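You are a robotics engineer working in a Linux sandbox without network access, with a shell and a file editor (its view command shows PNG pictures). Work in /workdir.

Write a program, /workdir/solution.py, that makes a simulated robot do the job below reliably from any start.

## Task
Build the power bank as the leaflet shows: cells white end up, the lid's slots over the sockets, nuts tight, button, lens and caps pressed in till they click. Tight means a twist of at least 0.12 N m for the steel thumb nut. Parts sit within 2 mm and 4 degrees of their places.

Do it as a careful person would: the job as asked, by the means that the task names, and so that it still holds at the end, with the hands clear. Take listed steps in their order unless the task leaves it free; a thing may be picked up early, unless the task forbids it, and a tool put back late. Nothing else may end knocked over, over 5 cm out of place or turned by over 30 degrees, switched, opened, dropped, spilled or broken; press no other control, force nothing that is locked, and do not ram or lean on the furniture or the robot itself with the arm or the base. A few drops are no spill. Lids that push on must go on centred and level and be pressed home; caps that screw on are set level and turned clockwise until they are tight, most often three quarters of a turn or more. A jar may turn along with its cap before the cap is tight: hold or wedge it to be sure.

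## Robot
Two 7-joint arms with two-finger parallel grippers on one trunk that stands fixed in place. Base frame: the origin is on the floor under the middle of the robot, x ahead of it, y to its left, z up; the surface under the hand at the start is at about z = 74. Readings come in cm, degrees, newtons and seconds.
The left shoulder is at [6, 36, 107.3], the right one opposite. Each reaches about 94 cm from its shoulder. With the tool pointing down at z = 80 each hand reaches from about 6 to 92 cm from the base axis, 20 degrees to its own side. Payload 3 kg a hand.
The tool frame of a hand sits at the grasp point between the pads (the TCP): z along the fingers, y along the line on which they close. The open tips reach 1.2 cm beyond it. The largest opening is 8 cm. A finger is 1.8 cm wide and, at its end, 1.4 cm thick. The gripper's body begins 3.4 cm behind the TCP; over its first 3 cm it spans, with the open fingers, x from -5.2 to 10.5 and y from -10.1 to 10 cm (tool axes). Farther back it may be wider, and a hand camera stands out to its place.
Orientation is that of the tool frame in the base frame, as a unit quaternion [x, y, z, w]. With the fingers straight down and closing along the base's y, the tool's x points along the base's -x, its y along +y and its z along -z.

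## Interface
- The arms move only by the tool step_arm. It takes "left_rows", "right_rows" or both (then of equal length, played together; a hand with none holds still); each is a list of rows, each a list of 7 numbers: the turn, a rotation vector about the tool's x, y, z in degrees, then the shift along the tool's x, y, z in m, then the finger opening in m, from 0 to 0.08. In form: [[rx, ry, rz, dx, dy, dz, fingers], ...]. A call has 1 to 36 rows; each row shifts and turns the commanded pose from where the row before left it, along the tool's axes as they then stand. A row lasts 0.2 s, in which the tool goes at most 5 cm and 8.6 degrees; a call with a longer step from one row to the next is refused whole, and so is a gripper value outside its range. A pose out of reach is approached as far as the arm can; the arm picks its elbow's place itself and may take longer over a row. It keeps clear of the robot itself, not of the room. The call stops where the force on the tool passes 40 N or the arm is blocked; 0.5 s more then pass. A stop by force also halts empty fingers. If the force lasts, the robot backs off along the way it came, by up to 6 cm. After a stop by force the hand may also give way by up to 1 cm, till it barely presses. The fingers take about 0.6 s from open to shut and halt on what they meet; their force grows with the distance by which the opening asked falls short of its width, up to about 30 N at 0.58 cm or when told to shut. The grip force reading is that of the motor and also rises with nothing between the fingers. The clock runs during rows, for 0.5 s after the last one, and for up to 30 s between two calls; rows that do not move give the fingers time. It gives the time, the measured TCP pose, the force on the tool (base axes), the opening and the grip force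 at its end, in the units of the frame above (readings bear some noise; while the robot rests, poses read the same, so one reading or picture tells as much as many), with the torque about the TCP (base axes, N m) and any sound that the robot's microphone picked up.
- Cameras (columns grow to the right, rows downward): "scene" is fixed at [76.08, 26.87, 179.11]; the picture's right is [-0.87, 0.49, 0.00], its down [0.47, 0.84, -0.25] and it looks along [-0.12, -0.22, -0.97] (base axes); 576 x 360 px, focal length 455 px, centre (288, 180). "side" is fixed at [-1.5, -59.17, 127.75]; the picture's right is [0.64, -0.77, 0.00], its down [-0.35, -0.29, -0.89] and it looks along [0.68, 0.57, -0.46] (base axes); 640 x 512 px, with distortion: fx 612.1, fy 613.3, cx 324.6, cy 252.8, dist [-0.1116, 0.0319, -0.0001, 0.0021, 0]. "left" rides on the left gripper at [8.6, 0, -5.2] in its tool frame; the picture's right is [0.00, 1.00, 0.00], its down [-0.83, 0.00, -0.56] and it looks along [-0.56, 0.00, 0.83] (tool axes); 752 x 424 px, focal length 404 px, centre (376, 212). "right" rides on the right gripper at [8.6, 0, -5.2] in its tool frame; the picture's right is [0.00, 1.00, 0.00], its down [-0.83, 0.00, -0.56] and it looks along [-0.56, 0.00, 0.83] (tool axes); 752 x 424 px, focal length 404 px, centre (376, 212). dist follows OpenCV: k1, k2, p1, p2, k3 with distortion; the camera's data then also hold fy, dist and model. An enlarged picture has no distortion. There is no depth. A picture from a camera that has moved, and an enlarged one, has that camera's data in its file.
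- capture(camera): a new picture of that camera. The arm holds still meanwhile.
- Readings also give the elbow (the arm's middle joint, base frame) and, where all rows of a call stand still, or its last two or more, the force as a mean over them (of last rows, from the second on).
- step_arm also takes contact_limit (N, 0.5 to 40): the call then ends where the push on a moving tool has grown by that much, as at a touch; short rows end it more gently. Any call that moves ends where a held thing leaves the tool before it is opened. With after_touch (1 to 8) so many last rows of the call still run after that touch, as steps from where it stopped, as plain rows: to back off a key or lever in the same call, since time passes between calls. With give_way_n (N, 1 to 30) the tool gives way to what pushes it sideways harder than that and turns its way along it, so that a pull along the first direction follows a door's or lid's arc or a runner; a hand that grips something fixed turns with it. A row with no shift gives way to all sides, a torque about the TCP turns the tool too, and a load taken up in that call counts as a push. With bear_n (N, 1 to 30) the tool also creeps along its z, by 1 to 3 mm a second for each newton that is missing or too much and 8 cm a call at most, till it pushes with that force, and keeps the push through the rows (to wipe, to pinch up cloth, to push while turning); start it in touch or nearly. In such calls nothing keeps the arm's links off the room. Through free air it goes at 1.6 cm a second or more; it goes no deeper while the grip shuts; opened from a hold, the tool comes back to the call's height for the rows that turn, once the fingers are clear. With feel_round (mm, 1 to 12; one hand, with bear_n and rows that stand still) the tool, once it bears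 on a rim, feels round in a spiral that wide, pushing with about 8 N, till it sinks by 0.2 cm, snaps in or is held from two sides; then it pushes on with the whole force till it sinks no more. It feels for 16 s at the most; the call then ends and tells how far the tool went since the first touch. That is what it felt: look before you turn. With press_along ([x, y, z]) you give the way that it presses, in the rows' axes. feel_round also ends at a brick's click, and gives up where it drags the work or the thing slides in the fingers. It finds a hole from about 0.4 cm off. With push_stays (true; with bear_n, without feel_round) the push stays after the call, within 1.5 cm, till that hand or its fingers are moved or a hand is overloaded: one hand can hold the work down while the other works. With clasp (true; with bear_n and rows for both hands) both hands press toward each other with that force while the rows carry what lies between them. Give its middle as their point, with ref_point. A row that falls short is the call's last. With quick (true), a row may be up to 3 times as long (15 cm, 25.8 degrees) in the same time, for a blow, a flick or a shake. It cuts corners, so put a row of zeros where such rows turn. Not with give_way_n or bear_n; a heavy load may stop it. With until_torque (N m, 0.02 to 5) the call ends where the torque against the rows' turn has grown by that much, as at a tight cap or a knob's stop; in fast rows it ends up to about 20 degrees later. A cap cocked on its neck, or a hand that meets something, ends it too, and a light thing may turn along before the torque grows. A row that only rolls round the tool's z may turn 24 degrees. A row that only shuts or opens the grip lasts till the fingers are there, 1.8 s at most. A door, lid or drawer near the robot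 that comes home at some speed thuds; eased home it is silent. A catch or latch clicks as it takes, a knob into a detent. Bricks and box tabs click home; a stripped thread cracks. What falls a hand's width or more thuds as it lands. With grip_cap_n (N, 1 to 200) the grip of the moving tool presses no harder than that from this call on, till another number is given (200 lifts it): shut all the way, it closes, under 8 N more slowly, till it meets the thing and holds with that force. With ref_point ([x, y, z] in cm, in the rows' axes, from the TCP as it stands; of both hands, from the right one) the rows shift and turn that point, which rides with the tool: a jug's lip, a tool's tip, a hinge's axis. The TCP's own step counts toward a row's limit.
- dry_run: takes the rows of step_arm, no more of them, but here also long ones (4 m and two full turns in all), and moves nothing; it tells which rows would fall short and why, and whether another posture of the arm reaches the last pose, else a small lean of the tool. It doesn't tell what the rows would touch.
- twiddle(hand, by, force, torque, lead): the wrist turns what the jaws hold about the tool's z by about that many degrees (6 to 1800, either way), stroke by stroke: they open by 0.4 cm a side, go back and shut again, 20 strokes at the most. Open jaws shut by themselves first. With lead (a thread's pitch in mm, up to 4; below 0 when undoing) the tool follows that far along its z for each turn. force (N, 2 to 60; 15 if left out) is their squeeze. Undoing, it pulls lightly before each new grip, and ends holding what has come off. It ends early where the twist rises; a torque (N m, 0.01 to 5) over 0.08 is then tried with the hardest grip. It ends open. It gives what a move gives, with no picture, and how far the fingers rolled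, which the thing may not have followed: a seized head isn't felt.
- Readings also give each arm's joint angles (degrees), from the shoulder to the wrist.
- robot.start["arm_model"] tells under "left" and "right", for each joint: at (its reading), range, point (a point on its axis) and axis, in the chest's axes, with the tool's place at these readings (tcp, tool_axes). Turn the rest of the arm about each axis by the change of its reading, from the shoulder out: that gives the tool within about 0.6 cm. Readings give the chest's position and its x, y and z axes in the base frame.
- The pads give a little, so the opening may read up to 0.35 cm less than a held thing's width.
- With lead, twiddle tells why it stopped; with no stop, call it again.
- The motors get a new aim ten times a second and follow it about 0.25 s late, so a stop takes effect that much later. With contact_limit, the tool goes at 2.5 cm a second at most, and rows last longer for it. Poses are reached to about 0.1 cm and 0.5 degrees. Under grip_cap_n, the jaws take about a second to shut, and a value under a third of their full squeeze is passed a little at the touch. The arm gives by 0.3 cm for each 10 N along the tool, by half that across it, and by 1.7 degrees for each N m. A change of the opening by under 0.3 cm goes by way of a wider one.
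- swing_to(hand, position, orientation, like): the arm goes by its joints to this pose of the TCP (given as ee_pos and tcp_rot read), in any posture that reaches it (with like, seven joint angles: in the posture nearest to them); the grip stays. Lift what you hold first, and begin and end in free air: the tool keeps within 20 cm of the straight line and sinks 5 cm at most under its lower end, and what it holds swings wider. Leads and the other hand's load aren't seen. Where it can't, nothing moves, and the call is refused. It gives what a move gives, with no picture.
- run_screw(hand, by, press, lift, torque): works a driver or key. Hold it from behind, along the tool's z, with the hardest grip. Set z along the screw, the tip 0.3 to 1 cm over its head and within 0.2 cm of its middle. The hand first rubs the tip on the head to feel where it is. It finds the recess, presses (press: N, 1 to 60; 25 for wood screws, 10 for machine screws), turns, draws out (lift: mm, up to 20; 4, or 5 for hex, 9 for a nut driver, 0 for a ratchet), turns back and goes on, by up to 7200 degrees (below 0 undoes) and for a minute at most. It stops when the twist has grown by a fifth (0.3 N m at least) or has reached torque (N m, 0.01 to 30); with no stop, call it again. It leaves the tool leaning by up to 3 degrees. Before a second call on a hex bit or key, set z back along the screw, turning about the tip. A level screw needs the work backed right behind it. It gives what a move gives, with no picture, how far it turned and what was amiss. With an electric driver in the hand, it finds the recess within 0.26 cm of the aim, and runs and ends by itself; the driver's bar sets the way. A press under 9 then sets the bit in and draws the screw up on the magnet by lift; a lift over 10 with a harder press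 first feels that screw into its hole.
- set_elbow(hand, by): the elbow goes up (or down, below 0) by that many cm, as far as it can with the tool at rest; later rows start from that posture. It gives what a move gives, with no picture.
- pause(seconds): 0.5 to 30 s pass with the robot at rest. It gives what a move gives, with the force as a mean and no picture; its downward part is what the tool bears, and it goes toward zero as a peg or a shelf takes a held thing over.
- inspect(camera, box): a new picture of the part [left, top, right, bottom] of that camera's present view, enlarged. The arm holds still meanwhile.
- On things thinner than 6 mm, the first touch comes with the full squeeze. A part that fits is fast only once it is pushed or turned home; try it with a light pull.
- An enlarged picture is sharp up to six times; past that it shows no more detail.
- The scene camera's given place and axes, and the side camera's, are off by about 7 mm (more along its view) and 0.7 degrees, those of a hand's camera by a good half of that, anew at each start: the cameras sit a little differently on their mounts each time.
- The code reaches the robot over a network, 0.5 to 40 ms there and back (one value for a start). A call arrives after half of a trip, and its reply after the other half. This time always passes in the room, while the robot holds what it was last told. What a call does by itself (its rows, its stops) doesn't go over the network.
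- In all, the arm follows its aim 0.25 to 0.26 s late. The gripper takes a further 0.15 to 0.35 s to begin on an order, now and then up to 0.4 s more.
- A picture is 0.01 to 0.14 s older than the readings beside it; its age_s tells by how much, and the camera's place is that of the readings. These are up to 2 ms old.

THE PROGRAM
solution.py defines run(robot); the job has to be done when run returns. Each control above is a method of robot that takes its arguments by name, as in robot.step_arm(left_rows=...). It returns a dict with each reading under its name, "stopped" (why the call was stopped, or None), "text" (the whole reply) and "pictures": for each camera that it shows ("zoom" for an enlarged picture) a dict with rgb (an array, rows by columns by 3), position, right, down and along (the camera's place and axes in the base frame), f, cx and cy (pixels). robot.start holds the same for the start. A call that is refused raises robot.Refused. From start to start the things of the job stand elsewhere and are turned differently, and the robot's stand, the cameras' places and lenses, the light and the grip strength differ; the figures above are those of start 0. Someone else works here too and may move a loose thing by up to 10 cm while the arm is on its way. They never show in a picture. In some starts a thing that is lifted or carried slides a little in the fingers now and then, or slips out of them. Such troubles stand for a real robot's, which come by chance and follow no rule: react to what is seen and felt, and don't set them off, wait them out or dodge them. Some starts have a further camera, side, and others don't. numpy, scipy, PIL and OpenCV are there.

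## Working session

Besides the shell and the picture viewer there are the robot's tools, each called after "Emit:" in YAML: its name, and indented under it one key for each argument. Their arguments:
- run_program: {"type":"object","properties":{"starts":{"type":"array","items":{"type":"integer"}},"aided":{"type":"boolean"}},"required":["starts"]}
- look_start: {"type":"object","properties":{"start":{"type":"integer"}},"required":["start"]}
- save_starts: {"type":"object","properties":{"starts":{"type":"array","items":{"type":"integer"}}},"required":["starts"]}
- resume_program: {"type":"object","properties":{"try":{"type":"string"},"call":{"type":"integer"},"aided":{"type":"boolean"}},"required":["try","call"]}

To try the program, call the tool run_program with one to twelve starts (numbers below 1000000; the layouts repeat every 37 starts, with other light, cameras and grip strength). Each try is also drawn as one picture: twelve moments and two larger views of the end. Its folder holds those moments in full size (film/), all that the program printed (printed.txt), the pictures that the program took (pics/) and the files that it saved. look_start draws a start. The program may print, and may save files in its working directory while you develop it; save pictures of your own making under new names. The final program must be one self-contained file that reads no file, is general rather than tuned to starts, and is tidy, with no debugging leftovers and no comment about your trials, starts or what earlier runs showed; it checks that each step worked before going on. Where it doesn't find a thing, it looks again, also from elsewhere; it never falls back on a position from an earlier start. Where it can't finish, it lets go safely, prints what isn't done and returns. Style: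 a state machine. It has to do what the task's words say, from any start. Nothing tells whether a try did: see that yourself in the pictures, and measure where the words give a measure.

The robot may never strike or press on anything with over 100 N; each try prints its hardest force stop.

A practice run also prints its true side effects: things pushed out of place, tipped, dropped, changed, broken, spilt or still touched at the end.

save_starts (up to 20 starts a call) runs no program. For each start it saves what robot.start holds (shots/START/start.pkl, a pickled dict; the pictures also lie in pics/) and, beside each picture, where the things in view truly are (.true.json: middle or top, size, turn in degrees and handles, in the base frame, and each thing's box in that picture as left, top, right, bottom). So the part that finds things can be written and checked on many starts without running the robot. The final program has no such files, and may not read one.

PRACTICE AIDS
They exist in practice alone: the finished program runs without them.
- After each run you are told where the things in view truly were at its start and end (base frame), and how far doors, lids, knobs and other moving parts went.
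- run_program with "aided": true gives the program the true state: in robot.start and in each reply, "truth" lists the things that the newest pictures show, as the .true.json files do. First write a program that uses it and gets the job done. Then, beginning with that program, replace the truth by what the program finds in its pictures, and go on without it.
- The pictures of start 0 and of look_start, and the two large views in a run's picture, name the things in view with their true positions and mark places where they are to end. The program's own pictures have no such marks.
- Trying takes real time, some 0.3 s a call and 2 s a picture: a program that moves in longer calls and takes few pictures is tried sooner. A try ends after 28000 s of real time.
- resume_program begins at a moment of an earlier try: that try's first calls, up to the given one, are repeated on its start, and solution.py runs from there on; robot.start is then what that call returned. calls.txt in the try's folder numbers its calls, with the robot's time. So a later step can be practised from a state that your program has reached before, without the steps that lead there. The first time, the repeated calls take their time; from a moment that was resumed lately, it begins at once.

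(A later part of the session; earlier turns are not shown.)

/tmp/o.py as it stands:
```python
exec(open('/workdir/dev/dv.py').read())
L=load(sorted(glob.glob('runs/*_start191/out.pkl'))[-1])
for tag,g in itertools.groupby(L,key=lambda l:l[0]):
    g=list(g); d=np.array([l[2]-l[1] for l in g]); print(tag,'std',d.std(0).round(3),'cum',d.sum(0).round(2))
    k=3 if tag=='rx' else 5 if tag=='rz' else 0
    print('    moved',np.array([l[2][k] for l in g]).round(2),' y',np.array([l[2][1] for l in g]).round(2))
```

```bash
cd /workdir; W=190 dev/lg 039_start246 0 208 | grep -v "stock " | cut -c1-190
```

```text
== #0 0s cpu0 survey sleeve(12)
 #1 7s step L31 42.77,18.97,36.85 err[0.01 -0.02 0.05] F[0.2 -0.1 -0.1] w7.97 q30,-41,-2,161,-32,33,-130 R31 42.70,-28.97,36.82 err[-0.06 0.04 0.02] F[-0.4 0.2 -0.2] w8.02 q24,-52,-14,167,-3
 #12 9s step L7 60.72,17.12,36.73 err[-0.04 0.13 -0.07] F[0.8 0.3 0.3] w7.97 q28,-8,-9,134,-30,24,-137 R7 60.62,-28.90,37.00 err[-0.14 0.11 0.2 ] F[1. -0. -0.1] w8.02 q32,-15,-25,140,-27,21,
 #23 12s step L7 78.79,17.01,36.89 err[0.03 0.02 0.09] F[1.3 -0.1 -0. ] w7.97 q22,21,-8,97,-12,30,-155 R7 78.67,-27.92,36.71 err[-0.09 0.09 -0.09] F[1.2 -0. 0.2] w8.02 q30,18,-25,104,7,26,-1
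== #33 12s cpu1 calibrate sleeve(12)
 #34 20s swin R0 42.02,-48.02,33.98 err[-36.74 -20.01 -2.82] F[-0.1 0.1 -0.1] w8.02 q-18,-30,-1,147,-1,63,-18 {'position': [42.0, -48.0, 108.0], 'like': [-18.43494882292201, -30.331421043457
 #36 21s step R5 42.03,-48.01,33.98 err[0.03 -0.01 -0.02] F[-0.2 0.1 0.1] w8.02 q-18,-30,-1,147,-1,63,-18 
 #38 24s step L10 73.15,-4.33,21.37 err[0.15 -0.16 0.11] F[-0.1 -0.6 -0.2] w4.0 q39,40,-8,83,-16,39,-130 
 #41 29s step L18 73.91,-2.56,20.05 err[-0.06 -0.02 -0.03] F[0.2 -0.1 -0.2] w4.0 q35,54,-10,56,9,71,-64 
 #44 32s step L16 66.85,1.91,20.96 err[-0. -0.01 0.06] F[-0.1 -0.1 0.2] w4.0 q53,37,-29,89,20,60,18 
 #47 35s step L8 57.75,-8.94,19.54 err[0.13 0.14 0.09] F[-0.3 0.1 0.1] w4.0 q77,32,-37,108,6,31,42 
 #50 38s step L11 68.27,-12.37,20.09 err[-0.02 -0.02 0.01] F[-0.2 0.2 0.1] w4.0 q51,60,-28,49,25,76,60 
 #53 42s swin L0 41.99,48.03,33.97 err[-26.3 60.38 13.89] F[0.1 0.5 -0.2] w4.0 q-18,-30,-1,147,0,63,-18 {'position': [42.0, 48.0, 108.0], 'like': [-18.43494882292201, -30.33142104345714, 0.0
 #55 44s step L5 42.02,48.02,33.97 err[0.02 0.02 -0.03] F[0. -0.2 -0.1] w4.0 q-18,-30,-1,147,0,63,-18 
 #56 46s swin R0 65.58,-22.17,24.29 err[23.58 25.83 -9.71] F[-0.1 -0.1 -0.8] w8.02 q19,10,-6,125,-10,28,-110 {'position': [65.55819930607457, -22.161604797376466, 98.31855193836084], 'like':
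 #58 49s step R10 72.87,-13.95,21.45 err[-0.13 0.05 0.19] F[0.2 0.3 0.1] w4.02 q21,26,-2,108,-20,26,-139 
 #61 54s step R18 73.91,-15.66,20.06 err[-0.05 -0.03 -0.02] F[0.1 -0.2 0.1] w4.02 q24,36,-9,86,6,58,-77 
 #64 58s step R16 66.80,-20.07,20.97 err[-0.05 0.01 0.07] F[-0.2 0. 0.3] w4.02 q39,23,-26,108,13,51,6 
 #67 60s step R8 57.51,-8.93,19.37 err[-0.11 0.15 -0.08] F[-0.1 0.4 -0. ] w4.02 q61,13,-32,133,-10,17,39 
 #70 63s step R13 69.20,-4.34,20.08 err[-0.14 0.11 0. ] F[0.3 0. 0.2] w4.02 q48,39,-27,86,19,60,61 
== #72 63s cpu43 choose sleeve(12)
== #72 63s cpu43 examine sleeve(12)
 #74 97s step R15 56.35,-54.16,15.42 err[-0.01 -0.16 0.23] F[0. -0.1 -0.2] w8.0 q10,15,-30,130,12,37,-59 
 #77 101s step R16 63.03,-54.75,15.25 err[0.01 0.04 0.06] F[0.3 0.2 -0.1] w8.0 q-5,23,-14,116,8,42,-143 
 look#78 examine cap score 0.88 moved [-0.05 0.03 -0.02 0.03 -0.01 1.22]
== #78 101s cpu44 choose sleeve(12)
== #78 101s cpu44 examine sleeve(12)
 #80 105s step R13 64.23,-12.98,15.15 err[-0.24 0.02 -0.02] F[-0. 0.7 0.3] w8.0 q34,27,-13,110,8,44,-55 
 #83 109s step R16 60.71,-7.48,15.28 err[0. -0.02 0.11] F[-0.1 0.2 0. ] w8.0 q53,28,-27,112,18,44,35 
 look#84 examine cap score 0.98 moved [0.07 0.01 0.01 0.01 -0. 0.03]
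== #84 109s cpu45 choose sleeve(12)
== #84 109s cpu45 examine sleeve(12)
 #86 115s step R25 85.49,-46.59,19.44 err[0. -0.09 0.15] F[0.1 -0. 0.1] w8.0 q-10,42,3,87,3,21,-123 
 #89 119s step R16 75.95,-43.07,14.03 err[-0.07 -0.02 0.03] F[0. 0.1 -0.2] w8.0 q5,34,-8,111,35,6,-56 
 look#90 examine contact bar score 0.98 moved [0.03 -0.03 -0. -0.06 -0.08 0.05]
== #90 119s cpu45 choose sleeve(12)
== #90 119s cpu45 examine sleeve(12)
 #91 120s step R2 75.97,-43.10,20.03 err[-0.05 -0.05 -0.03] F[0.9 0.6 0.6] w8.0 q12,28,-16,112,32,12,-52 
 #92 122s swin R0 45.77,-41.21,20.07 err[-30.25 1.84 0.01] F[-0.5 0.2 1. ] w8.0 q-6,-13,-1,155,0,38,-41 {'position': [45.81850183336686, -41.178329016064914, 94.05974013805225], 'like': [-7.
 #94 124s step R6 45.84,-41.19,14.97 err[0.02 -0.01 0.03] F[0.4 0.2 0.2] w8.0 q-6,-4,-1,156,0,28,-41 
 #96 125s step R1 45.82,-41.21,18.60 err[0. -0.03 -0.1 ] F[-0.1 -0.7 -0.2] w8.0 q-6,-10,-1,155,0,35,-41 
 #97 128s swin R0 52.48,-41.64,18.68 err[6.66 -0.46 -0.02] F[-0.1 -0.4 -1. ] w8.0 q0,0,-6,143,0,38,-130 {'position': [52.50731224585251, -41.622076094750604, 92.7], 'like': [-6.8928032689497
 #99 130s step R5 52.37,-41.45,14.84 err[-0.14 0.17 -0.1 ] F[0.4 0.1 -0.3] w8.0 q0,5,-6,144,1,32,-130 
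 look#100 examine contact bar score 0.96 moved [-0. 0.06 0. 0.01 -0. -0.15]
== #100 130s cpu45 choose sleeve(12)
== #100 130s cpu45 examine sleeve(12)
 #101 131s step R1 52.47,-41.63,18.53 err[-0.04 -0.01 -0.17] F[0. -0.2 -0.9] w8.0 q-1,0,-6,143,0,37,-129 
 #102 133s swin R0 48.67,-31.76,18.71 err[-3.84 9.86 0.01] F[-0.3 -1. 0.4] w8.0 q4,-6,2,150,0,36,-69 {'position': [48.647293657817, -31.748945138469573, 92.7], 'like': [5.692403035026133, -6
 #104 134s step R5 48.70,-31.78,15.12 err[0.05 -0.03 -0.04] F[0.2 0.1 -0.3] w8.0 q4,-1,2,151,0,30,-68 
 #106 135s step R1 48.70,-31.94,18.63 err[0.05 -0.19 -0.07] F[-1. -0.1 -1.2] w8.0 q4,-6,2,150,0,36,-69 
 #107 138s swin R0 54.00,-27.73,18.71 err[5.35 4.02 0.01] F[-0.1 -0.6 -0.4] w8.0 q8,3,2,139,0,38,-154 {'position': [53.98652723397367, -27.69559084563261, 92.7], 'like': [9.818197788056215, 
 #109 140s step R5 53.81,-27.59,15.20 err[-0.18 0.11 0.04] F[-0. 0.2 -0. ] w8.0 q8,7,2,140,-1,33,-153 
 look#110 examine nut score 0.95 moved [0.03 0.06 -0.01 0. -0.01 -0. ]
== #110 140s cpu47 choose sleeve(12)
== #110 140s cpu47 examine sleeve(12)
 #111 142s step R1 53.90,-27.56,18.61 err[-0.09 0.14 -0.09] F[0.2 -0.5 -0.6] w8.0 q8,3,2,140,0,38,-154 
 #112 144s swin R0 58.61,-32.29,18.72 err[4.62 -4.59 0.02] F[-0.2 -0.4 0.5] w8.0 q7,8,-3,131,1,40,-106 {'position': [58.60232188585404, -32.29075345938174, 92.7], 'like': [4.0335286244819315
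 #114 147s step R11 63.21,-36.90,16.53 err[-0.01 -0.01 -0.03] F[0.1 0.1 0.3] w8.0 q8,17,-9,122,4,41,-59 
 #117 151s step R16 61.08,-30.48,16.41 err[-0.04 0.04 -0.15] F[-0. 0.1 0. ] w8.0 q24,16,-19,126,8,39,36 
 look#118 examine nut score 0.98 moved [0.04 0.03 -0.01 0.01 -0.04 0. ]
== #118 151s cpu50 choose sleeve(12)
== #118 151s cpu50 examine sleeve(12)
 #119 154s step R1 61.14,-30.49,18.62 err[0.02 0.03 -0.08] F[-0.1 0.4 0.5] w8.0 q25,13,-19,126,6,42,36 
 #120 156s swin R0 53.80,-44.34,18.72 err[-7.32 -13.82 0.02] F[-0.8 0.2 -0.8] w8.0 q-2,2,-8,140,1,38,-47 {'position': [53.80250406912324, -44.30605011550159, 92.7], 'like': [-9.8571639470787
 #122 158s step R5 53.76,-44.45,15.27 err[-0.04 -0.14 0.09] F[0.2 -0.2 -0.5] w8.0 q-2,7,-8,140,1,33,-47 
 #124 159s step R1 53.63,-44.39,18.71 err[-0.17 -0.08 0.01] F[0.1 -0.1 -0.2] w8.0 q-2,2,-8,140,0,38,-46 
 #125 161s swin R0 58.25,-44.33,18.73 err[4.45 -0.02 0.03] F[0.3 -1.1 -0.5] w8.0 q-5,9,-4,131,1,40,-106 {'position': [58.27108244110665, -44.36809921528252, 92.7], 'like': [-9.09532786986770
 #127 163s step R8 60.50,-44.37,15.16 err[-0.01 0.03 -0.02] F[0.1 0. -0.2] w8.0 q-12,16,3,127,-2,37,-134 
 look#128 examine button score 1.00 moved [-0.05 0.04 0.02 -0.01 -0.03 -0. ]
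== #128 163s cpu50 choose sleeve(12)
== #128 163s cpu50 examine sleeve(12)
 #130 168s step R18 66.77,-53.39,15.26 err[0.04 0.05 -0.01] F[-0. -0.1 -0.2] w8.0 q-3,28,-14,108,9,45,-39 
 #133 172s step R16 69.09,-47.01,15.35 err[0.09 0.12 0.08] F[0.1 -0.2 0. ] w8.0 q16,32,-29,106,20,48,50 
 look#134 examine lens score 0.93 moved [-0.05 0. 0.02 -0.03 -0. -0. ]
== #134 172s cpu52 choose sleeve(12)
== #134 172s cpu52 plan sleeve(12)
 route ('sleeve', '+z', ([83.82, 9.86, 77.86])) pickLt15y-24o7.37^0.00c2.0 > carryLt15y-90o7.37^0.00c1.7
== #134 172s cpu52 pick sleeve(12)
 #135 175s step R1 69.01,-47.17,18.86 err[0.01 -0.04 0.16] F[-0.4 0.5 0.4] w8.0 q17,28,-30,106,18,51,52 
 #136 177s swin R0 42.00,-48.01,33.95 err[-27. -0.88 15.25] F[0.9 -0.3 0.9] w8.0 q-18,-30,-1,147,0,63,-18 {'position': [42.0, -48.0, 108.0], 'like': [-18.43494882292201, -30.33142104345714, 
 #138 179s step R5 42.02,-48.01,33.95 err[0.02 -0.01 -0.05] F[0. 0. 0.1] w8.0 q-18,-30,-1,147,0,63,-18 
 #139 181s swin L0 64.42,27.53,25.90 err[22.42 -20.47 -8.1 ] F[0.5 0.1 0.5] w4.0 q3,8,5,122,2,43,-6 {'position': [64.47509442554457, 27.483118550432607, 99.90083861444003], 'like': [7.464789
 #141 185s step L10 83.54,9.89,11.01 err[-0.2 -0.01 0.03] F[0. -0. -0.3] w7.4 q16,59,4,64,-3,42,-4 
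 look#142 hover sleeve score 0.75 moved [0.04 0.04 -0.02 0.02 0.03 -0.02]
 #143 186s step L3 83.66,9.90,10.91 err[-0.12 -0.03 -0.05] F[-0. 0.2 -0.1] w7.4 q16,59,4,64,-3,42,-4 
 #144 188s step L7 83.74,9.91,7.41 err[-0.04 -0.02 -0.05] F[-0.1 0.4 0. ] w7.4 q16,63,4,62,-3,40,-4 cl4.0 
 #145 190s step L5 83.75,10.00,6.97 err[-0.03 0.07 0.01] F[0. 0. 0.1] w7.4 q16,64,4,62,-3,40,-4 cl4.0 
 #146 191s step L1 83.75,9.99,6.98 err[-0.03 0.06 0.02] F[-0.1 -0.2 0. ] w5.96 q16,64,4,62,-3,40,-4 {'grip_cap_n': 25.0} 
 #147 192s step L3 83.75,9.97,8.42 err[-0.03 0.04 -0.04] F[-0.1 -0.3 -1. ] w5.96 q16,62,4,62,-3,41,-4 
 #148 193s step L2 83.72,9.96,10.97 err[-0.06 0.03 0.01] F[0.8 0.6 -1.2] w5.96 q16,59,4,64,-3,42,-4 
== #148 193s cpu52 plan sleeve(12)
 route ('sleeve', '+z', ([74. , -10.02, 78.96])) carryLt15y-90o7.37^0.00c1.7
== #148 193s cpu52 carry sleeve(12)
 #150 198s step L18 73.96,-9.89,16.25 err[-0.04 -0.01 -0.05] F[-0.2 0. -1.5] w5.96 q21,63,22,51,-7,61,-57 
 look#151 hand sleeve score 0.95 moved [-0.01 0.04 0. 0.18 0.16 -0.18]
 as thought 0.95 
== #151 198s cpu52 enter sleeve(12)
 #152 199s step L5 73.97,-9.90,15.19 err[-0.03 -0.02 -0.06] F[0.2 0. -1.6] w5.96 q21,63,21,51,-7,60,-57 cl4.0 
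 #153 200s step L2 73.95,-9.90,15.30 err[-0.05 -0.02 0.05] F[0.6 0.3 0.6] w5.96 q21,63,21,51,-7,60,-57 cl4.0 
 #154 201s step L2 73.95,-9.90,15.29 err[-0.05 -0.02 0.04] F[0. 0.1 -1.7] w5.96 q21,63,21,51,-7,60,-57 cl4.0 
 #155 202s step L2 74.02,-9.80,15.22 err[0.02 0.08 -0.03] F[0.2 -0.8 -1.7] w5.96 q21,63,21,51,-7,60,-58 cl4.0 
 #156 208s step L26 74.00,-9.83,8.10 err[0. 0.05 0.25] F[-0.5 -1.2 0.1] w5.96 q22,70,20,48,-7,56,-58 cl4.0 @row 26: TOUCH
 #157 209s step L3 74.00,-9.83,8.10 err[0. 0. 0.] F[-0.1 -0.1 -0.1] w7.38 q22,70,20,48,-7,56,-58 
 #158 210s step L2 74.03,-9.82,9.10 err[0.03 0.01 0. ] F[0.6 -0.2 1.3] w7.38 q22,69,21,49,-7,56,-58 
 #159 211s step L4 73.96,-9.68,12.22 err[-0.04 0.15 0.12] F[0.1 0.1 0.4] w7.38 q21,66,21,51,-7,57,-58 
== #159 211s cpu52 check sleeve(12)
 look#160 place sleeve score 0.79 moved [-0.01 0.01 0.01 -0.47 0.02 -0.19]
== #160 211s cpu52 choose lid(13)
== #160 211s cpu52 plan lid(13)
 route ('lid', '+z', ([79.51, -41.01, 76.52])) pickRt0y90o7.40^0.00c0.8 > carryRt0y90o7.40^0.00c0.1
== #160 211s cpu52 pick lid(13)
 #161 212s step L2 74.02,-9.82,19.14 err[0.02 0.01 -0.16] F[-0.6 0.5 0.7] w7.38 q21,61,22,50,-6,64,-57 
 #162 216s swin L0 41.97,47.96,33.99 err[-32.03 57.79 14.69] F[0.7 -0.6 -0.2] w7.38 q-17,-30,-1,147,-1,63,-18 {'position': [42.0, 48.0, 108.0], 'like': [-18.43494882292201, -30.3314210434571
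 #164 218s step L5 42.01,47.94,33.99 err[0.01 -0.06 -0.01] F[0. 0.1 0.1] w7.38 q-17,-30,-1,147,-1,63,-18 
 #165 220s swin R0 63.88,-43.94,25.07 err[21.88 4.06 -8.93] F[0.6 0.3 0. ] w8.0 q-8,11,0,116,0,53,-60 {'position': [63.877992241861335, -43.91990229825195, 99.07675632036452], 'like': [-7.78
 #167 222s step R9 79.48,-40.93,10.21 err[-0.03 0.08 0.01] F[0.4 0.3 -0.2] w7.4 q-8,49,6,78,-6,53,-91 
 look#168 hover lid score 1.00 moved [-0. 0.01 -0. 0.03 -0. -0.11]
 #169 224s step R3 79.49,-40.94,10.23 err[-0.01 0.06 0.03] F[0.1 -0. 0. ] w7.4 q-8,49,6,78,-6,53,-91 
 #170 227s step R13 79.48,-40.98,3.98 err[-0.02 0.02 -0.01] F[0.8 -0.6 0. ] w7.4 q-8,56,6,76,-7,48,-91 cl4.0 
 #171 228s step R5 79.51,-41.00,3.40 err[0.01 -0. -0.09] F[0. 0.1 0.1] w7.4 q-8,57,6,76,-7,48,-91 cl4.0 
 #172 229s step R2 79.50,-40.99,3.52 err[-0. 0.01 0.03] F[0.1 -0.2 1.2] w7.4 q-8,57,6,76,-7,48,-91 cl4.0 
 #173 231s step R1 79.51,-40.99,3.52 err[0.01 0.01 0.03] F[0.2 0.1 0. ] w5.95 q-8,57,6,76,-7,48,-91 {'grip_cap_n': 25.0} 
 #174 232s step R3 79.47,-40.98,4.98 err[-0.03 0.02 -0.01] F[0.5 -0.4 -0.6] w5.95 q-8,55,6,77,-7,49,-91 
 #175 233s step R3 79.54,-40.96,10.18 err[0.04 0.04 -0.02] F[-0.6 0.1 -1.2] w5.95 q-9,50,6,78,-6,53,-91 
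== #175 233s cpu52 plan lid(13)
 route ('lid', '+z', ([74. , -10.02, 83.21])) carryRt0y90o7.40^0.00c0.1
== #175 233s cpu52 carry lid(13)
 #177 237s step R16 74.02,-9.90,12.73 err[0.02 0.11 -0.13] F[-0.2 -0. -0.8] w5.95 q14,46,9,81,-8,54,-65 
 look#178 hand lid score 0.92 moved [0.02 -0.01 -0.02 0.16 -0. 0.04]
 as thought 0.92 
== #178 237s cpu52 enter lid(13)
 #179 238s step R5 73.96,-10.01,11.77 err[-0.04 0. -0.04] F[-0.3 0. -0.2] w5.95 q14,46,9,81,-8,53,-65 cl4.0 
 #180 242s step R14 73.96,-9.95,10.21 err[-0.04 0.06 0.25] F[0.2 -0.6 0.3] w5.95 q14,48,9,81,-9,52,-65 cl4.0 @row 14: TOUCH
 #181 243s step R3 73.96,-9.95,10.21 err[0. 0. 0.] F[0.2 0.2 0.1] w7.36 q14,48,9,81,-9,52,-65 
 #182 244s step R2 74.00,-9.96,11.13 err[0.04 -0.01 -0.08] F[1.3 0.5 0. ] w7.36 q14,47,9,81,-8,52,-65 
 #183 246s step R4 73.92,-10.00,14.19 err[-0.04 -0.05 -0.02] F[0.3 -0.5 0.5] w7.36 q14,44,9,81,-8,55,-65 
== #183 246s cpu52 check lid(13)
 look#184 place lid score 0.98 moved [-0.04 0.05 -0.03 0.06 0.04 0.16]
== #184 246s cpu53 find_lid button(16)
 #186 249s step R9 71.99,-14.32,23.60 err[-0.06 -0.01 -0.09] F[-0. -0.1 0.2] w7.97 q14,31,5,89,-3,60,-39 
 #189 253s step R16 69.59,-8.10,23.75 err[-0.03 -0.04 0.06] F[-0.1 0.3 0. ] w7.97 q30,31,-8,89,4,60,53 
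== #190 253s cpu53 choose button(16)
== #190 253s cpu53 plan button(16)
 route ('button', '-z', ([57.15, -40.96, 74.69])) pickRt0y45o2.09^0.00c0.0 > hand_overLt92y-8o2.50^0.00c5.2 > carryLt15y-45o2.70^0.00c1.4
== #190 253s cpu54 pick button(16)
 #191 257s swin R0 57.16,-40.99,18.73 err[-12.46 -32.93 -4.96] F[0. -0.2 -0.3] w7.97 q-3,6,-3,134,1,40,-51 {'position': [57.15385725475978, -40.96289949936664, 92.70257519365495], 'like': [-
 #193 261s step R6 56.87,-40.95,10.19 err[-0.28 0.01 -0.01] F[0.2 0. -0.2] w2.97 q-5,17,0,135,0,28,-51 
 look#194 hover button score 0.99 moved [0. -0.04 0.01 -0. -0.01 -0. ]
 #195 262s step R3 56.99,-41.03,10.18 err[-0.17 -0.02 -0.02] F[-0.3 0.1 0.2] w2.06 q-5,17,0,135,0,28,-51 
 #196 263s step R2 57.18,-40.99,10.32 err[0.02 0.02 0.12] F[0.3 0.6 -0.4] w2.06 q-5,17,0,134,0,28,-51 
 #197 267s step R16 57.33,-41.08,2.53 err[0.17 -0.07 -0.01] F[-0.3 0.8 0.3] w2.06 q-6,29,0,132,0,19,-51 cl4.0 
 #198 268s step R5 57.32,-41.03,1.92 err[0.16 -0.02 -0.12] F[0.1 0.1 0.3] w2.06 q-6,30,0,132,0,19,-51 cl4.0 
 #199 269s step R2 57.19,-41.04,2.09 err[0.03 -0.03 0.05] F[-0.1 0.6 0.4] w2.06 q-6,30,0,132,0,19,-51 cl4.0 
 #200 272s step R1 57.18,-41.05,2.09 err[0.02 -0.04 0.05] F[0. 0.1 0.1] w0.59 q-6,30,0,132,0,19,-51 {'grip_cap_n': 25.0} 
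 #201 273s step R3 57.15,-41.06,3.57 err[-0.01 -0.05 0.03] F[-0.1 0.7 -0.6] w0.59 q-6,27,0,133,0,20,-51 
 #202 274s step R4 57.09,-40.90,10.31 err[-0.07 0.11 0.11] F[0.2 0.2 0.2] w0.59 q-6,17,0,135,0,28,-51 
== #202 274s cpu54 plan button(16)
 route ('button', '-y~30', ([52., -2., 98.])) hand_overLt92y-8o2.50^0.00c5.2 > carryLt15y-45o2.70^0.00c1.4
== #202 274s cpu54 hand_over button(16)
 #203 276s step R7 57.14,-40.97,28.67 err[-0.02 0.04 0.12] F[0.9 -1.2 -0.4] w0.59 q-6,-3,0,129,0,54,-51 
 #204 279s swin R0 53.77,-3.78,25.03 err[-3.39 37.23 -3.52] F[0.5 -2.6 -1.9] w0.0 q-31,34,61,110,15,66,-42 {'position': [52.43867495060375, -7.808242451013378, 102.54642920959955], 'like': [
!! SETBACK the right hand was stopped on its way: stopped: the held thing left the tool
== #204 279s cpu54 recover button(16)
== #204 279s cpu54 survey button(16)
 #205 282s swin R0 42.01,-48.01,34.01 err[-11.76 -44.23 8.98] F[-0.6 0.6 0.1] w0.0 q-18,-30,0,147,0,63,-18 {'position': [42.0, -48.0, 108.0], 'like': [-18.43494882292201, -30.33142104345714,
 #207 283s step R5 42.01,-48.01,34.02 err[0.01 -0.01 0.02] F[0. -0.1 -0.2] w0.0 q-18,-30,0,147,0,63,-18 
 #208 290s step L30 38.40,25.91,37.47 err[-0.11 0. -0.05] F[0. -0.2 0.3] w7.99 q30,-60,-10,170,-33,42,-139 R30 38.75,-21.16,36.64 err[-0.06 -0.06 0.01] F[-0.1 0. 0.2] w8.0 q32,-53,-4,167,-31
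```

View /workdir/runs/039_start246/film.png

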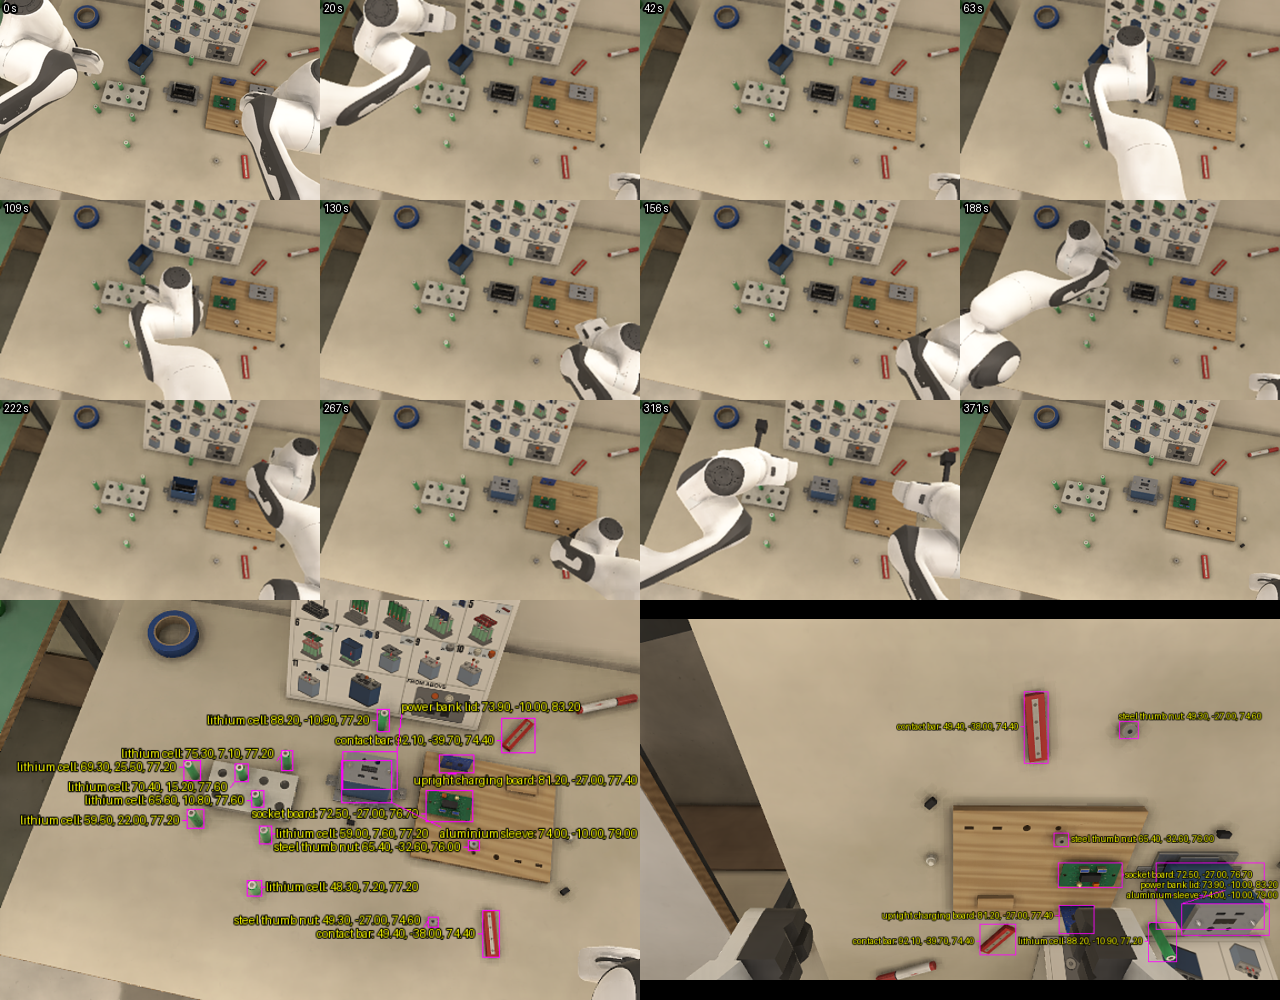

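```bash
cd /workdir; wc -l src/*.py; cat dev/o.py; ls
```

```text
   107 src/a_geometry.py
   156 src/b_shapes.py
   129 src/c_models.py
   281 src/d_vision.py
   210 src/e_robot.py
   170 src/f_kinds.py
   230 src/g_finding.py
    87 src/h_room.py
   327 src/i_plan.py
   171 src/j_looking.py
   387 src/k_job.py
  2255 total
SKIP=True; MAX_SETBACKS=2
PART={s:[12,13,16,17,18,19] for s in (246,247,248,249)}; PART[None]=[0,1,2,4,8,9,10,11]
__pycache__
backup
data
dev
pics
runs
shots
solution.py
src
start0
v
```

```bash
cd /workdir; cat src/k_job.py
```

```text
# ----------------------------------------------------------------------------------------------
# The job, as a state machine: each state is a method that returns the next one
# ----------------------------------------------------------------------------------------------

MAX_SETBACKS, MAX_MOVES = 7, 24         # for one step of the leaflet
TOUCH, GRIP = 4.0, 25.0                 # N
TIGHT = 0.2                             # N m
NUDGES = [(0, 0), (0, 0), (0, 0.09), (0, -0.09), (0.09, 0), (-0.09, 0), (0.12, 0.12), (-0.12, -0.12)]


class Job(Workplace):
    def __init__(self, robot):
        super().__init__(robot)
        self.steps = list(STEPS)
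        self.pictures = []
        self.move = None            # the one being made
        self.tally = Counter()      # of setbacks, moves and tries in the present step
        self.trouble = None
        self.datum = None           # the pose in which the step's place is given: the base's, or as the lid has settled

    @property
    def step(self):
        return self.steps[0]

    def planner(self):
        return Planner(self.rig, self.bench.things(), self.step.kind, self.step, self.datum @ shift(*self.step.place))

    def run(self):
        state = self.survey
        while state:
            try:
                state = state()
            except OutOfReach:
                state = self.plan if state in (self.pick, self.hand_over, self.put_down, self.drag, self.carry) else state
            except (Setback, self.rig.robot.Refused) as trouble:
                self.trouble = trouble
                self.tally["setbacks"] += 1
                state = self.recover if self.tally["setbacks"] <= MAX_SETBACKS + 3 else self.report

    # Looking

    def survey(self):
        for hand in self.rig.hands if self.bench else []:
            self.park(hand)
        self.pictures = self.photograph_table()
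        return self.take_stock if self.bench else self.calibrate

    def calibrate(self):
        views = [wide for _, wide, _ in self.pictures]
        rough = find_furniture(views, views, BASE, range(-180, 0, 10))
        if rough is None:
            raise Setback("the base is not to be seen")
        bases = [self.calibrate_camera(hand, rough) for hand in self.rig.hands]
        if any(base is None for base in bases) or distance(bases[0][:3, 3], bases[1][:3, 3]) > 0.2:
            raise Setback("the cameras don't agree on the base")
        self.datum = bases[0] @ twist(untwist(inverse(bases[0]) @ bases[1]) / 2)
        self.bench = Bench(self.datum)
        for hand, wide, quarters in self.pictures:
            for view in (wide, *quarters):
                view.set_mount(hand.mount)
        return self.take_stock

    def take_stock(self):
        self.bench.take_stock([wide for _, wide, _ in self.pictures], [v for *_, views in self.pictures for v in views])
        self.pictures = []
        return self.choose

    def choose(self):
        if not self.steps:
            return self.finish
        if self.bench.suspect():
            return self.examine
        if self.looks["survey"] < 3 and any(map(self.bench.missing, KINDS)):
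            return self.survey
        if not any(part.kind is self.step.kind for part in self.bench.loose):
            raise Setback(f"no {self.step.kind.name} is to be seen")
        return self.plan

    def examine(self):
        """Has a close look at something that may be a part."""
        suspect, best = self.bench.suspect(), None
        if views := self.close_views(suspect):
            size, screens = suspect.kind.size, self.bench.things(but=suspect)
            levels = self.bench.levels(suspect.middle, 0.45 * size + 0.2)
            fits = [fit_near(views, kind, suspect.middle, 0.7 + 0.1 * size + suspect.leeway, levels, screens,
                             0.05 if kind.small else 0.15, True, suspect.pose) for kind in lookalikes(suspect.kind)]
            best = max(fits, key=lambda part: part.score)
            best.sure = best.score > 0.6 - 0.02 * self.tally["setbacks"] and colour_match(views, best, screens) > 0.3
        self.bench.replace(suspect, best if best and best.sure else None)
        return self.choose

    def plan(self):
        self.tally["moves"] += 1
        if self.tally["moves"] > MAX_MOVES:
            self.trouble = Setback(f"the {self.step.kind.name} doesn't get to its place")
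            return self.give_up
        route = next_route(self.rig, self.bench, self.steps, self.datum, self.held)
        if not route:
            self.trouble = Setback(f"there is no way to get the {self.step.kind.name} to its place")
            if self.held:
                return self.let_go
            raise self.trouble
        self.move = route[0]
        return getattr(self, self.move.name)

    # Getting hold of a part

    def hover(self):
        """Goes over the move's part and has a last look at it. Returns the tool pose to go down to."""
        move = self.move
        hand, part = move.hand, move.part
        self.park(self.rig.other(hand))
        self.travel(hand, hover_over(move.tool), move.tool, opening=max(move.opening, 3.0))
        seen = fit_part([hand.zoom(part.skin, 0.8)], part.kind, part.pose, 0.25, self.bench.things(but=part))
        if seen.score < 0.42:
            self.bench.loose.remove(part)
            raise Setback(f"the {part.kind.name} is not where it was seen")
        if part.kind.symmetry == ROUND and abs(part.pose[2, 2]) > 0.99:
            seen.pose = placed(part.pose, seen.pose[:3, 3])
        tool, part.pose = seen.pose @ inverse(part.pose) @ move.tool, seen.pose
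        hand.opening = move.opening
        hand.settle(hover_over(tool), within=0.12)
        return tool

    def pick(self):
        hand, part = self.move.hand, self.move.part
        tool = self.hover()
        self.bench.loose.remove(part)
        touched = (hand.move(raised(tool, 0.5), pace=0.5, rest=0, contact_limit=TOUCH)
                   or hand.settle(tool, pace=0.2, within=0.07, contact_limit=TOUCH))
        if touched and hand.pose[2, 3] > tool[2, 3] + 0.25:
            raise Setback(f"the {hand.name} hand met something on its way down to the {part.kind.name}")
        self.take(hand, part, self.move.result.hold)
        if stopped := hand.move(raised(hand.aim, 1.5), pace=0.5, rest=0) or hand.move(hover_over(tool), pace=2, rest=0):
            raise Setback(f"the {part.kind.name} didn't come along: {stopped}")
        return self.plan

    def take(self, hand, part, hold):
        """Shuts the fingers on a part and takes note of the hold."""
        opening = hand.opening
        hand.grip(GRIP)
        if not hold.width - 0.35 < hand.width < hold.width + 0.25:
            hand.move(opening=opening, rest=3)
            raise Setback(f"the {hand.name} hand didn't get hold of the {part.kind.name}")
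        grip = inverse(part.pose) @ hand.pose
        meant = min((t @ hold.grip for t in part.kind.turns), key=lambda meant: turn_between(meant, grip))
        off = untwist(inverse(meant) @ grip)
        self.held = Held(hand, part.kind, Hold(meant @ twist(off * [1, 0, 1, 0, 1, 0]), hold.width, hold.cost, hold.seats))
        self.rig.drops = self.tally["measures"] = 0

    def measure(self):
        """Shows the held part to the other hand's camera."""
        hand, helper = self.held.hand, self.rig.other(self.held.hand)
        self.tally["measures"] += 1
        self.park(helper)
        self.travel(hand, pointing(MEETING_POINT, tipped(-90 * hand.side, 45), 20 * hand.side))
        self.travel(helper, helper.seeing(self.held.part.middle, 21, tipped(90 * hand.side, 42), 90 * hand.side), opening=MAX_OPENING)
        measured = self.measure_hold(helper)
        self.park(helper)
        self.trouble = Setback(f"the {self.held.kind.name} is not to be made out in the fingers")
        return self.plan if measured else self.let_go

    def hand_over(self):
        move = self.move
        giver, taker, width = self.held.hand, move.hand, self.held.hold.width
        self.park(taker)
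        self.travel(giver, move.part.pose @ self.held.hold.grip)
        self.travel(taker, move.tool @ shift(0, 0, -11), move.tool, opening=max(move.opening, 3.0))
        taker.move(move.tool @ shift(0, 0, -4), pace=2, rest=2)
        try:
            self.measure_hold(taker)
            part = self.held.part
            tool = part.pose @ inverse(move.part.pose) @ move.tool
            if distance(tool[:3, 3], move.tool[:3, 3]) < 1.5 and turn_between(tool, move.tool) < 8:
                taker.opening = move.opening
                taker.settle(tool @ shift(0, 0, -2.5), pace=1, within=0.15)
                touched = taker.settle(tool, pace=0.25, contact_limit=TOUCH - 1)
                if touched and apply(inverse(tool), taker.pose[:3, 3])[2] < -0.25:
                    raise Setback(f"the hands met before the {part.kind.name} was between the fingers")
                self.take(taker, part, move.result.hold)
                giver.move(opening=width + 1.2, rest=3)
        finally:
            free = self.rig.other(self.held.hand)
            free.move(free.aim @ shift(0, 0, -1.5), pace=0.5, rest=0)
            free.move(free.aim @ shift(0, 0, -9), rest=0)
        self.park(free)
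        return self.plan

    def put_down(self):
        move, held = self.move, self.held
        hand = move.hand
        self.park(self.rig.other(hand))
        self.travel(hand, raised(move.tool, 3), move.tool)
        if self.tally["measures"] < 2 and self.has_slid():
            return self.measure
        if not hand.move(raised(move.tool, 0.6), pace=0.5, rest=0, contact_limit=TOUCH):
            hand.move(raised(move.tool, move.rise - 0.25), pace=0.1, contact_limit=TOUCH - 1.5)
        if self.rig.drops or hand.pose[2, 3] > move.tool[2, 3] + 0.6:
            self.bench.strangers.append((Shape().block(0, 0, 0, 8, 8, 8), shift(*move.part.middle[:2], TABLE)))
            raise Setback(f"the {held.kind.name} didn't get down to the table")
        move.part.pose = shift(*(hand.pose - move.tool)[:2, 3]) @ move.part.pose
        self.bench.loose.append(move.part)
        self.release(move.opening)
        return self.choose

    def release(self, opening, rise=4.0):
        hand, self.held = self.held.hand, None
        hand.move(opening=opening, rest=3)
        hand.move(raised(hand.aim, 1.0), pace=0.5, rest=0)
        hand.move(raised(hand.aim, rise - 1.0), pace=1.5, rest=2)

    def drag(self):
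        move = self.move
        hand, part = move.hand, move.part
        tool = self.hover()
        self.bench.loose.remove(part)
        if not hand.move(raised(tool, 1.5), pace=0.5, rest=0, contact_limit=TOUCH):
            hand.move(raised(tool, -0.8), pace=0.15, contact_limit=TOUCH - 1)
        if hand.pose[2, 3] > tool[2, 3] + 0.6:
            raise Setback(f"the {hand.name} hand met something on its way down to the {part.kind.name}")
        hand.bear(6, shift(*move.slide) @ hand.aim, pace=0.4)
        hand.move(raised(hand.aim, 5), pace=1.5)
        self.bench.loose.append(Part(part.kind, shift(*0.85 * move.slide) @ part.pose, 1.0, leeway=0.15 * np.linalg.norm(move.slide)))
        return self.choose

    # Putting a part in its place

    def carry(self):
        """Takes the held part over its place."""
        move = self.move
        clear = max(self.planner().site(None).fine.intrusion(move.part.skin, 0.5), self.step.entry, move.rise) + 1.2
        self.park(self.rig.other(move.hand))
        self.travel(move.hand, raised(move.tool, clear), raised(move.tool, move.rise))
        if self.tally["measures"] < 2 and self.has_slid():
            return self.measure
        return self.enter

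    def enter(self):
        """Lowers the part into its place, and draws back a little to try anew where it meets a rim."""
        step, held, move = self.step, self.held, self.move
        hand, foot, start = held.hand, apply(inverse(held.hold.grip), (0, 0, 0)), held.hand.aim
        tool = shift(*self.datum[:3, :2] @ NUDGES[self.tally["entries"] % len(NUDGES)]) @ move.tool
        near, low = max(step.entry, move.rise) + 0.15, max(move.rise + 0.12, step.stand)

        def height():
            return hand.pose[2, 3] - tool[2, 3]

        self.rig.clicks = 0
        if height() > near + 2:
            hand.settle(placed(tool, (*tool[:2, 3], start[2, 3])), foot, within=0.08)
        for _ in range(3):
            if hand.settle(raised(tool, near), foot, pace=0.5, contact_limit=TOUCH) and height() > near + 0.3:
                break
            touched = hand.move(raised(tool, move.rise or -0.25), pace=0.15 if near - move.rise < 3 else 0.3, contact_limit=TOUCH)
            if held.kind in PLUGS and low < height() < step.entry + 0.1 and self.still_held():
                hand.bear(9, rest=3, feel_round=2)
            if not self.still_held():
                raise Setback(f"the {held.kind.name} has left the {hand.name} hand")
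            if not touched or height() < low:
                if held.kind is NUT:
                    return self.tighten
                self.release(move.opening)
                return self.press if held.kind in PLUGS else self.check
            near = height() + 0.25
            hand.move(raised(hand.aim, 0.25), pace=0.25, rest=0)
        self.tally["entries"] += 1
        hand.move(placed(hand.aim, (*hand.aim[:2, 3], start[2, 3])), pace=0.5, rest=0)
        return self.measure if self.tally["entries"] % 3 == 1 else self.plan

    def in_place(self, views, target):
        """The part as the views show it about its place, free in height; None if it is not there."""
        screens = self.bench.fixed()
        pose = fit_pose(views, target.kind.shape, target.pose, [0.06, 0.06, 0.25, 1.5, 1.5, 1.5], 0.25, screens,
                        about=placed(self.datum, target.pose[:3, 3]))
        seen = Part(target.kind, pose, support(views, target.kind.shape, pose, screens, 0.04))
        return seen if seen.score > 0.35 else None

    def tighten(self):
        """Runs the nut down its stud till it is tight."""
        hand, target = self.move.hand, self.move.part
        self.held, nut = None, raised(target.pose, 0.4)
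        for bout in range(8):
            reply = self.rig.call("twiddle", hand=hand.name, by=1500 if bout else 700, force=30, torque=TIGHT, lead=0.8)
            hand.aim, hand.opening = hand.pose, hand.width
            self.tally["fast"] = "rose to the torque" in reply["text"]
            if self.tally["fast"] or not (seen := self.in_place([hand.zoom(target.skin, 1.0)], Part(NUT, nut))):
                break
            nut = placed(nut, (*nut[:2, 3], seen.pose[2, 3]))
            hand.settle(pointing(nut[:3, 3] + (0.4 + FINGER_TIP) * EZ, -EZ, tool_yaw(hand.aim)), pace=0.2, contact_limit=TOUCH)
        hand.move(raised(hand.aim, 4), pace=1, rest=2)
        return self.check

    def press(self):
        """Presses a plug home with the shut fingertips."""
        hand, target = self.move.hand, self.move.part
        top = (*target.pose[:2, 3], target.skin[:, 2].max() + FINGER_TIP)
        tool = min((pointing(top, -EZ, yaw_of(self.datum) + yaw) for yaw in (0, 180)), key=lambda tool: abs(hand.roll(tool)))
        tool = leaned_out(hand, tool) if hand.stretch(tool) > MAX_STRETCH - 1 else tool
        if not self.rig.clicks and self.in_place([hand.zoom(target.skin, 0.8)], target):
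            hand.move(raised(tool, 3.5), rest=0)
            hand.grip(20)
            hand.settle(raised(tool, 0.9), pace=1, within=0.1)
            for force in (5, 14, 22, 30):
                if not self.rig.clicks and (force == 5 or hand.pose[2, 3] < tool[2, 3] + 0.5):
                    hand.move(raised(tool, -0.04 * force - 0.3), pace=0.08, contact_limit=force)
            self.tally["fast"] = hand.pose[2, 3] < tool[2, 3] + 0.12
            hand.move(raised(tool, 4), pace=1.5, rest=2, opening=4.0)
        self.tally["fast"] |= self.rig.clicks > 0
        return self.check

    def check(self):
        """Looks whether the part just put in is in its place. If not, it counts as loose again."""
        hand, target = self.move.hand, self.move.part

        def rightly_placed(seen):
            off = untwist(inverse(target.pose) @ seen.pose) if seen else None
            return seen and np.abs(off[:3]).max() < 0.17 and np.abs(off[3:5]).max() < 3

        seen = self.in_place([hand.zoom(target.skin, 0.8)], target)
        if not rightly_placed(seen):
            seen = self.in_place(self.close_views(target), target)
        if not rightly_placed(seen) or (target.kind.small and not self.tally["fast"]):
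            self.tally["setbacks"] += 1
            self.trouble = Setback(f"the {target.kind.name} doesn't sit as it should")
            self.bench.loose.append(Part(target.kind, (seen or target).pose, 1.0, leeway=0.5))
            return self.choose if self.tally["setbacks"] <= MAX_SETBACKS else self.give_up
        self.bench.built.append(seen if target.kind is LID else target)
        self.steps.pop(0)
        self.tally.clear()
        for hand in self.rig.hands:
            hand.barred.clear()
        return self.find_lid if self.steps and self.step.kind is BUTTON else self.choose

    def find_lid(self):
        """Measures where the nuts have fixed the lid, whose holes the plugs go by."""
        lid = next(part for part in self.bench.built if part.kind is LID)
        screens = [part.body for part in self.bench.built if part.kind is NUT]
        for _ in range(3):
            views = self.close_views(lid)
            pose = fit_pose(views, LID.shape, lid.pose, [0.1, 0.1, 0.1, 0.1, 0.1, 1], 0.15, screens)
            if support(views, LID.shape, pose, screens) > 0.5:
                lid.pose, self.datum = pose, pose @ shift(0, 0, -LID_SEAT)
                break
        return self.choose

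    # Setbacks, and the end

    def recover(self):
        if self.held and not self.still_held():
            self.held = None
        for hand in self.rig.hands:
            if hand.aim[2, 3] < CLEAR_HEIGHT + 2:
                hand.move(at_least(hand.aim, CLEAR_HEIGHT + 2), pace=2)
        if self.tally["setbacks"] > MAX_SETBACKS:
            return self.give_up
        return self.plan if self.held else self.survey

    def let_go(self):
        """Sets the held part down as it hangs, on a bare patch of the table."""
        hand, kind = self.held.hand, self.held.kind
        spot, _ = Planner(self.rig, self.bench.things(), kind).free_site
        self.park(self.rig.other(hand))
        upright = pointing((*spot, TABLE + 4 + kind.size), -EZ, hand.heading(spot) - 45 * hand.side)
        self.travel(hand, upright)
        hand.move(placed(upright, (*spot, TABLE + FINGER_TIP - 0.2)), pace=0.3, contact_limit=TOUCH - 1)
        self.release(min(hand.width + 1.4, MAX_OPENING), 10)
        raise self.trouble

    def give_up(self):
        self.tally["setbacks"] = max(self.tally["setbacks"], MAX_SETBACKS)
        return self.let_go if self.held else self.finish

    def finish(self):
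        for hand in self.rig.hands:
            self.park(hand)
        return self.report

    def report(self):
        if self.steps:
            left = Counter(step.kind.name for step in self.steps)
            print(f"Stopped because {self.trouble}. Not put in: {', '.join(f'{n} x {name}' for name, n in left.items())}.")
        else:
            print("The power bank is built.")


def run(robot):
    Job(robot).run()
```

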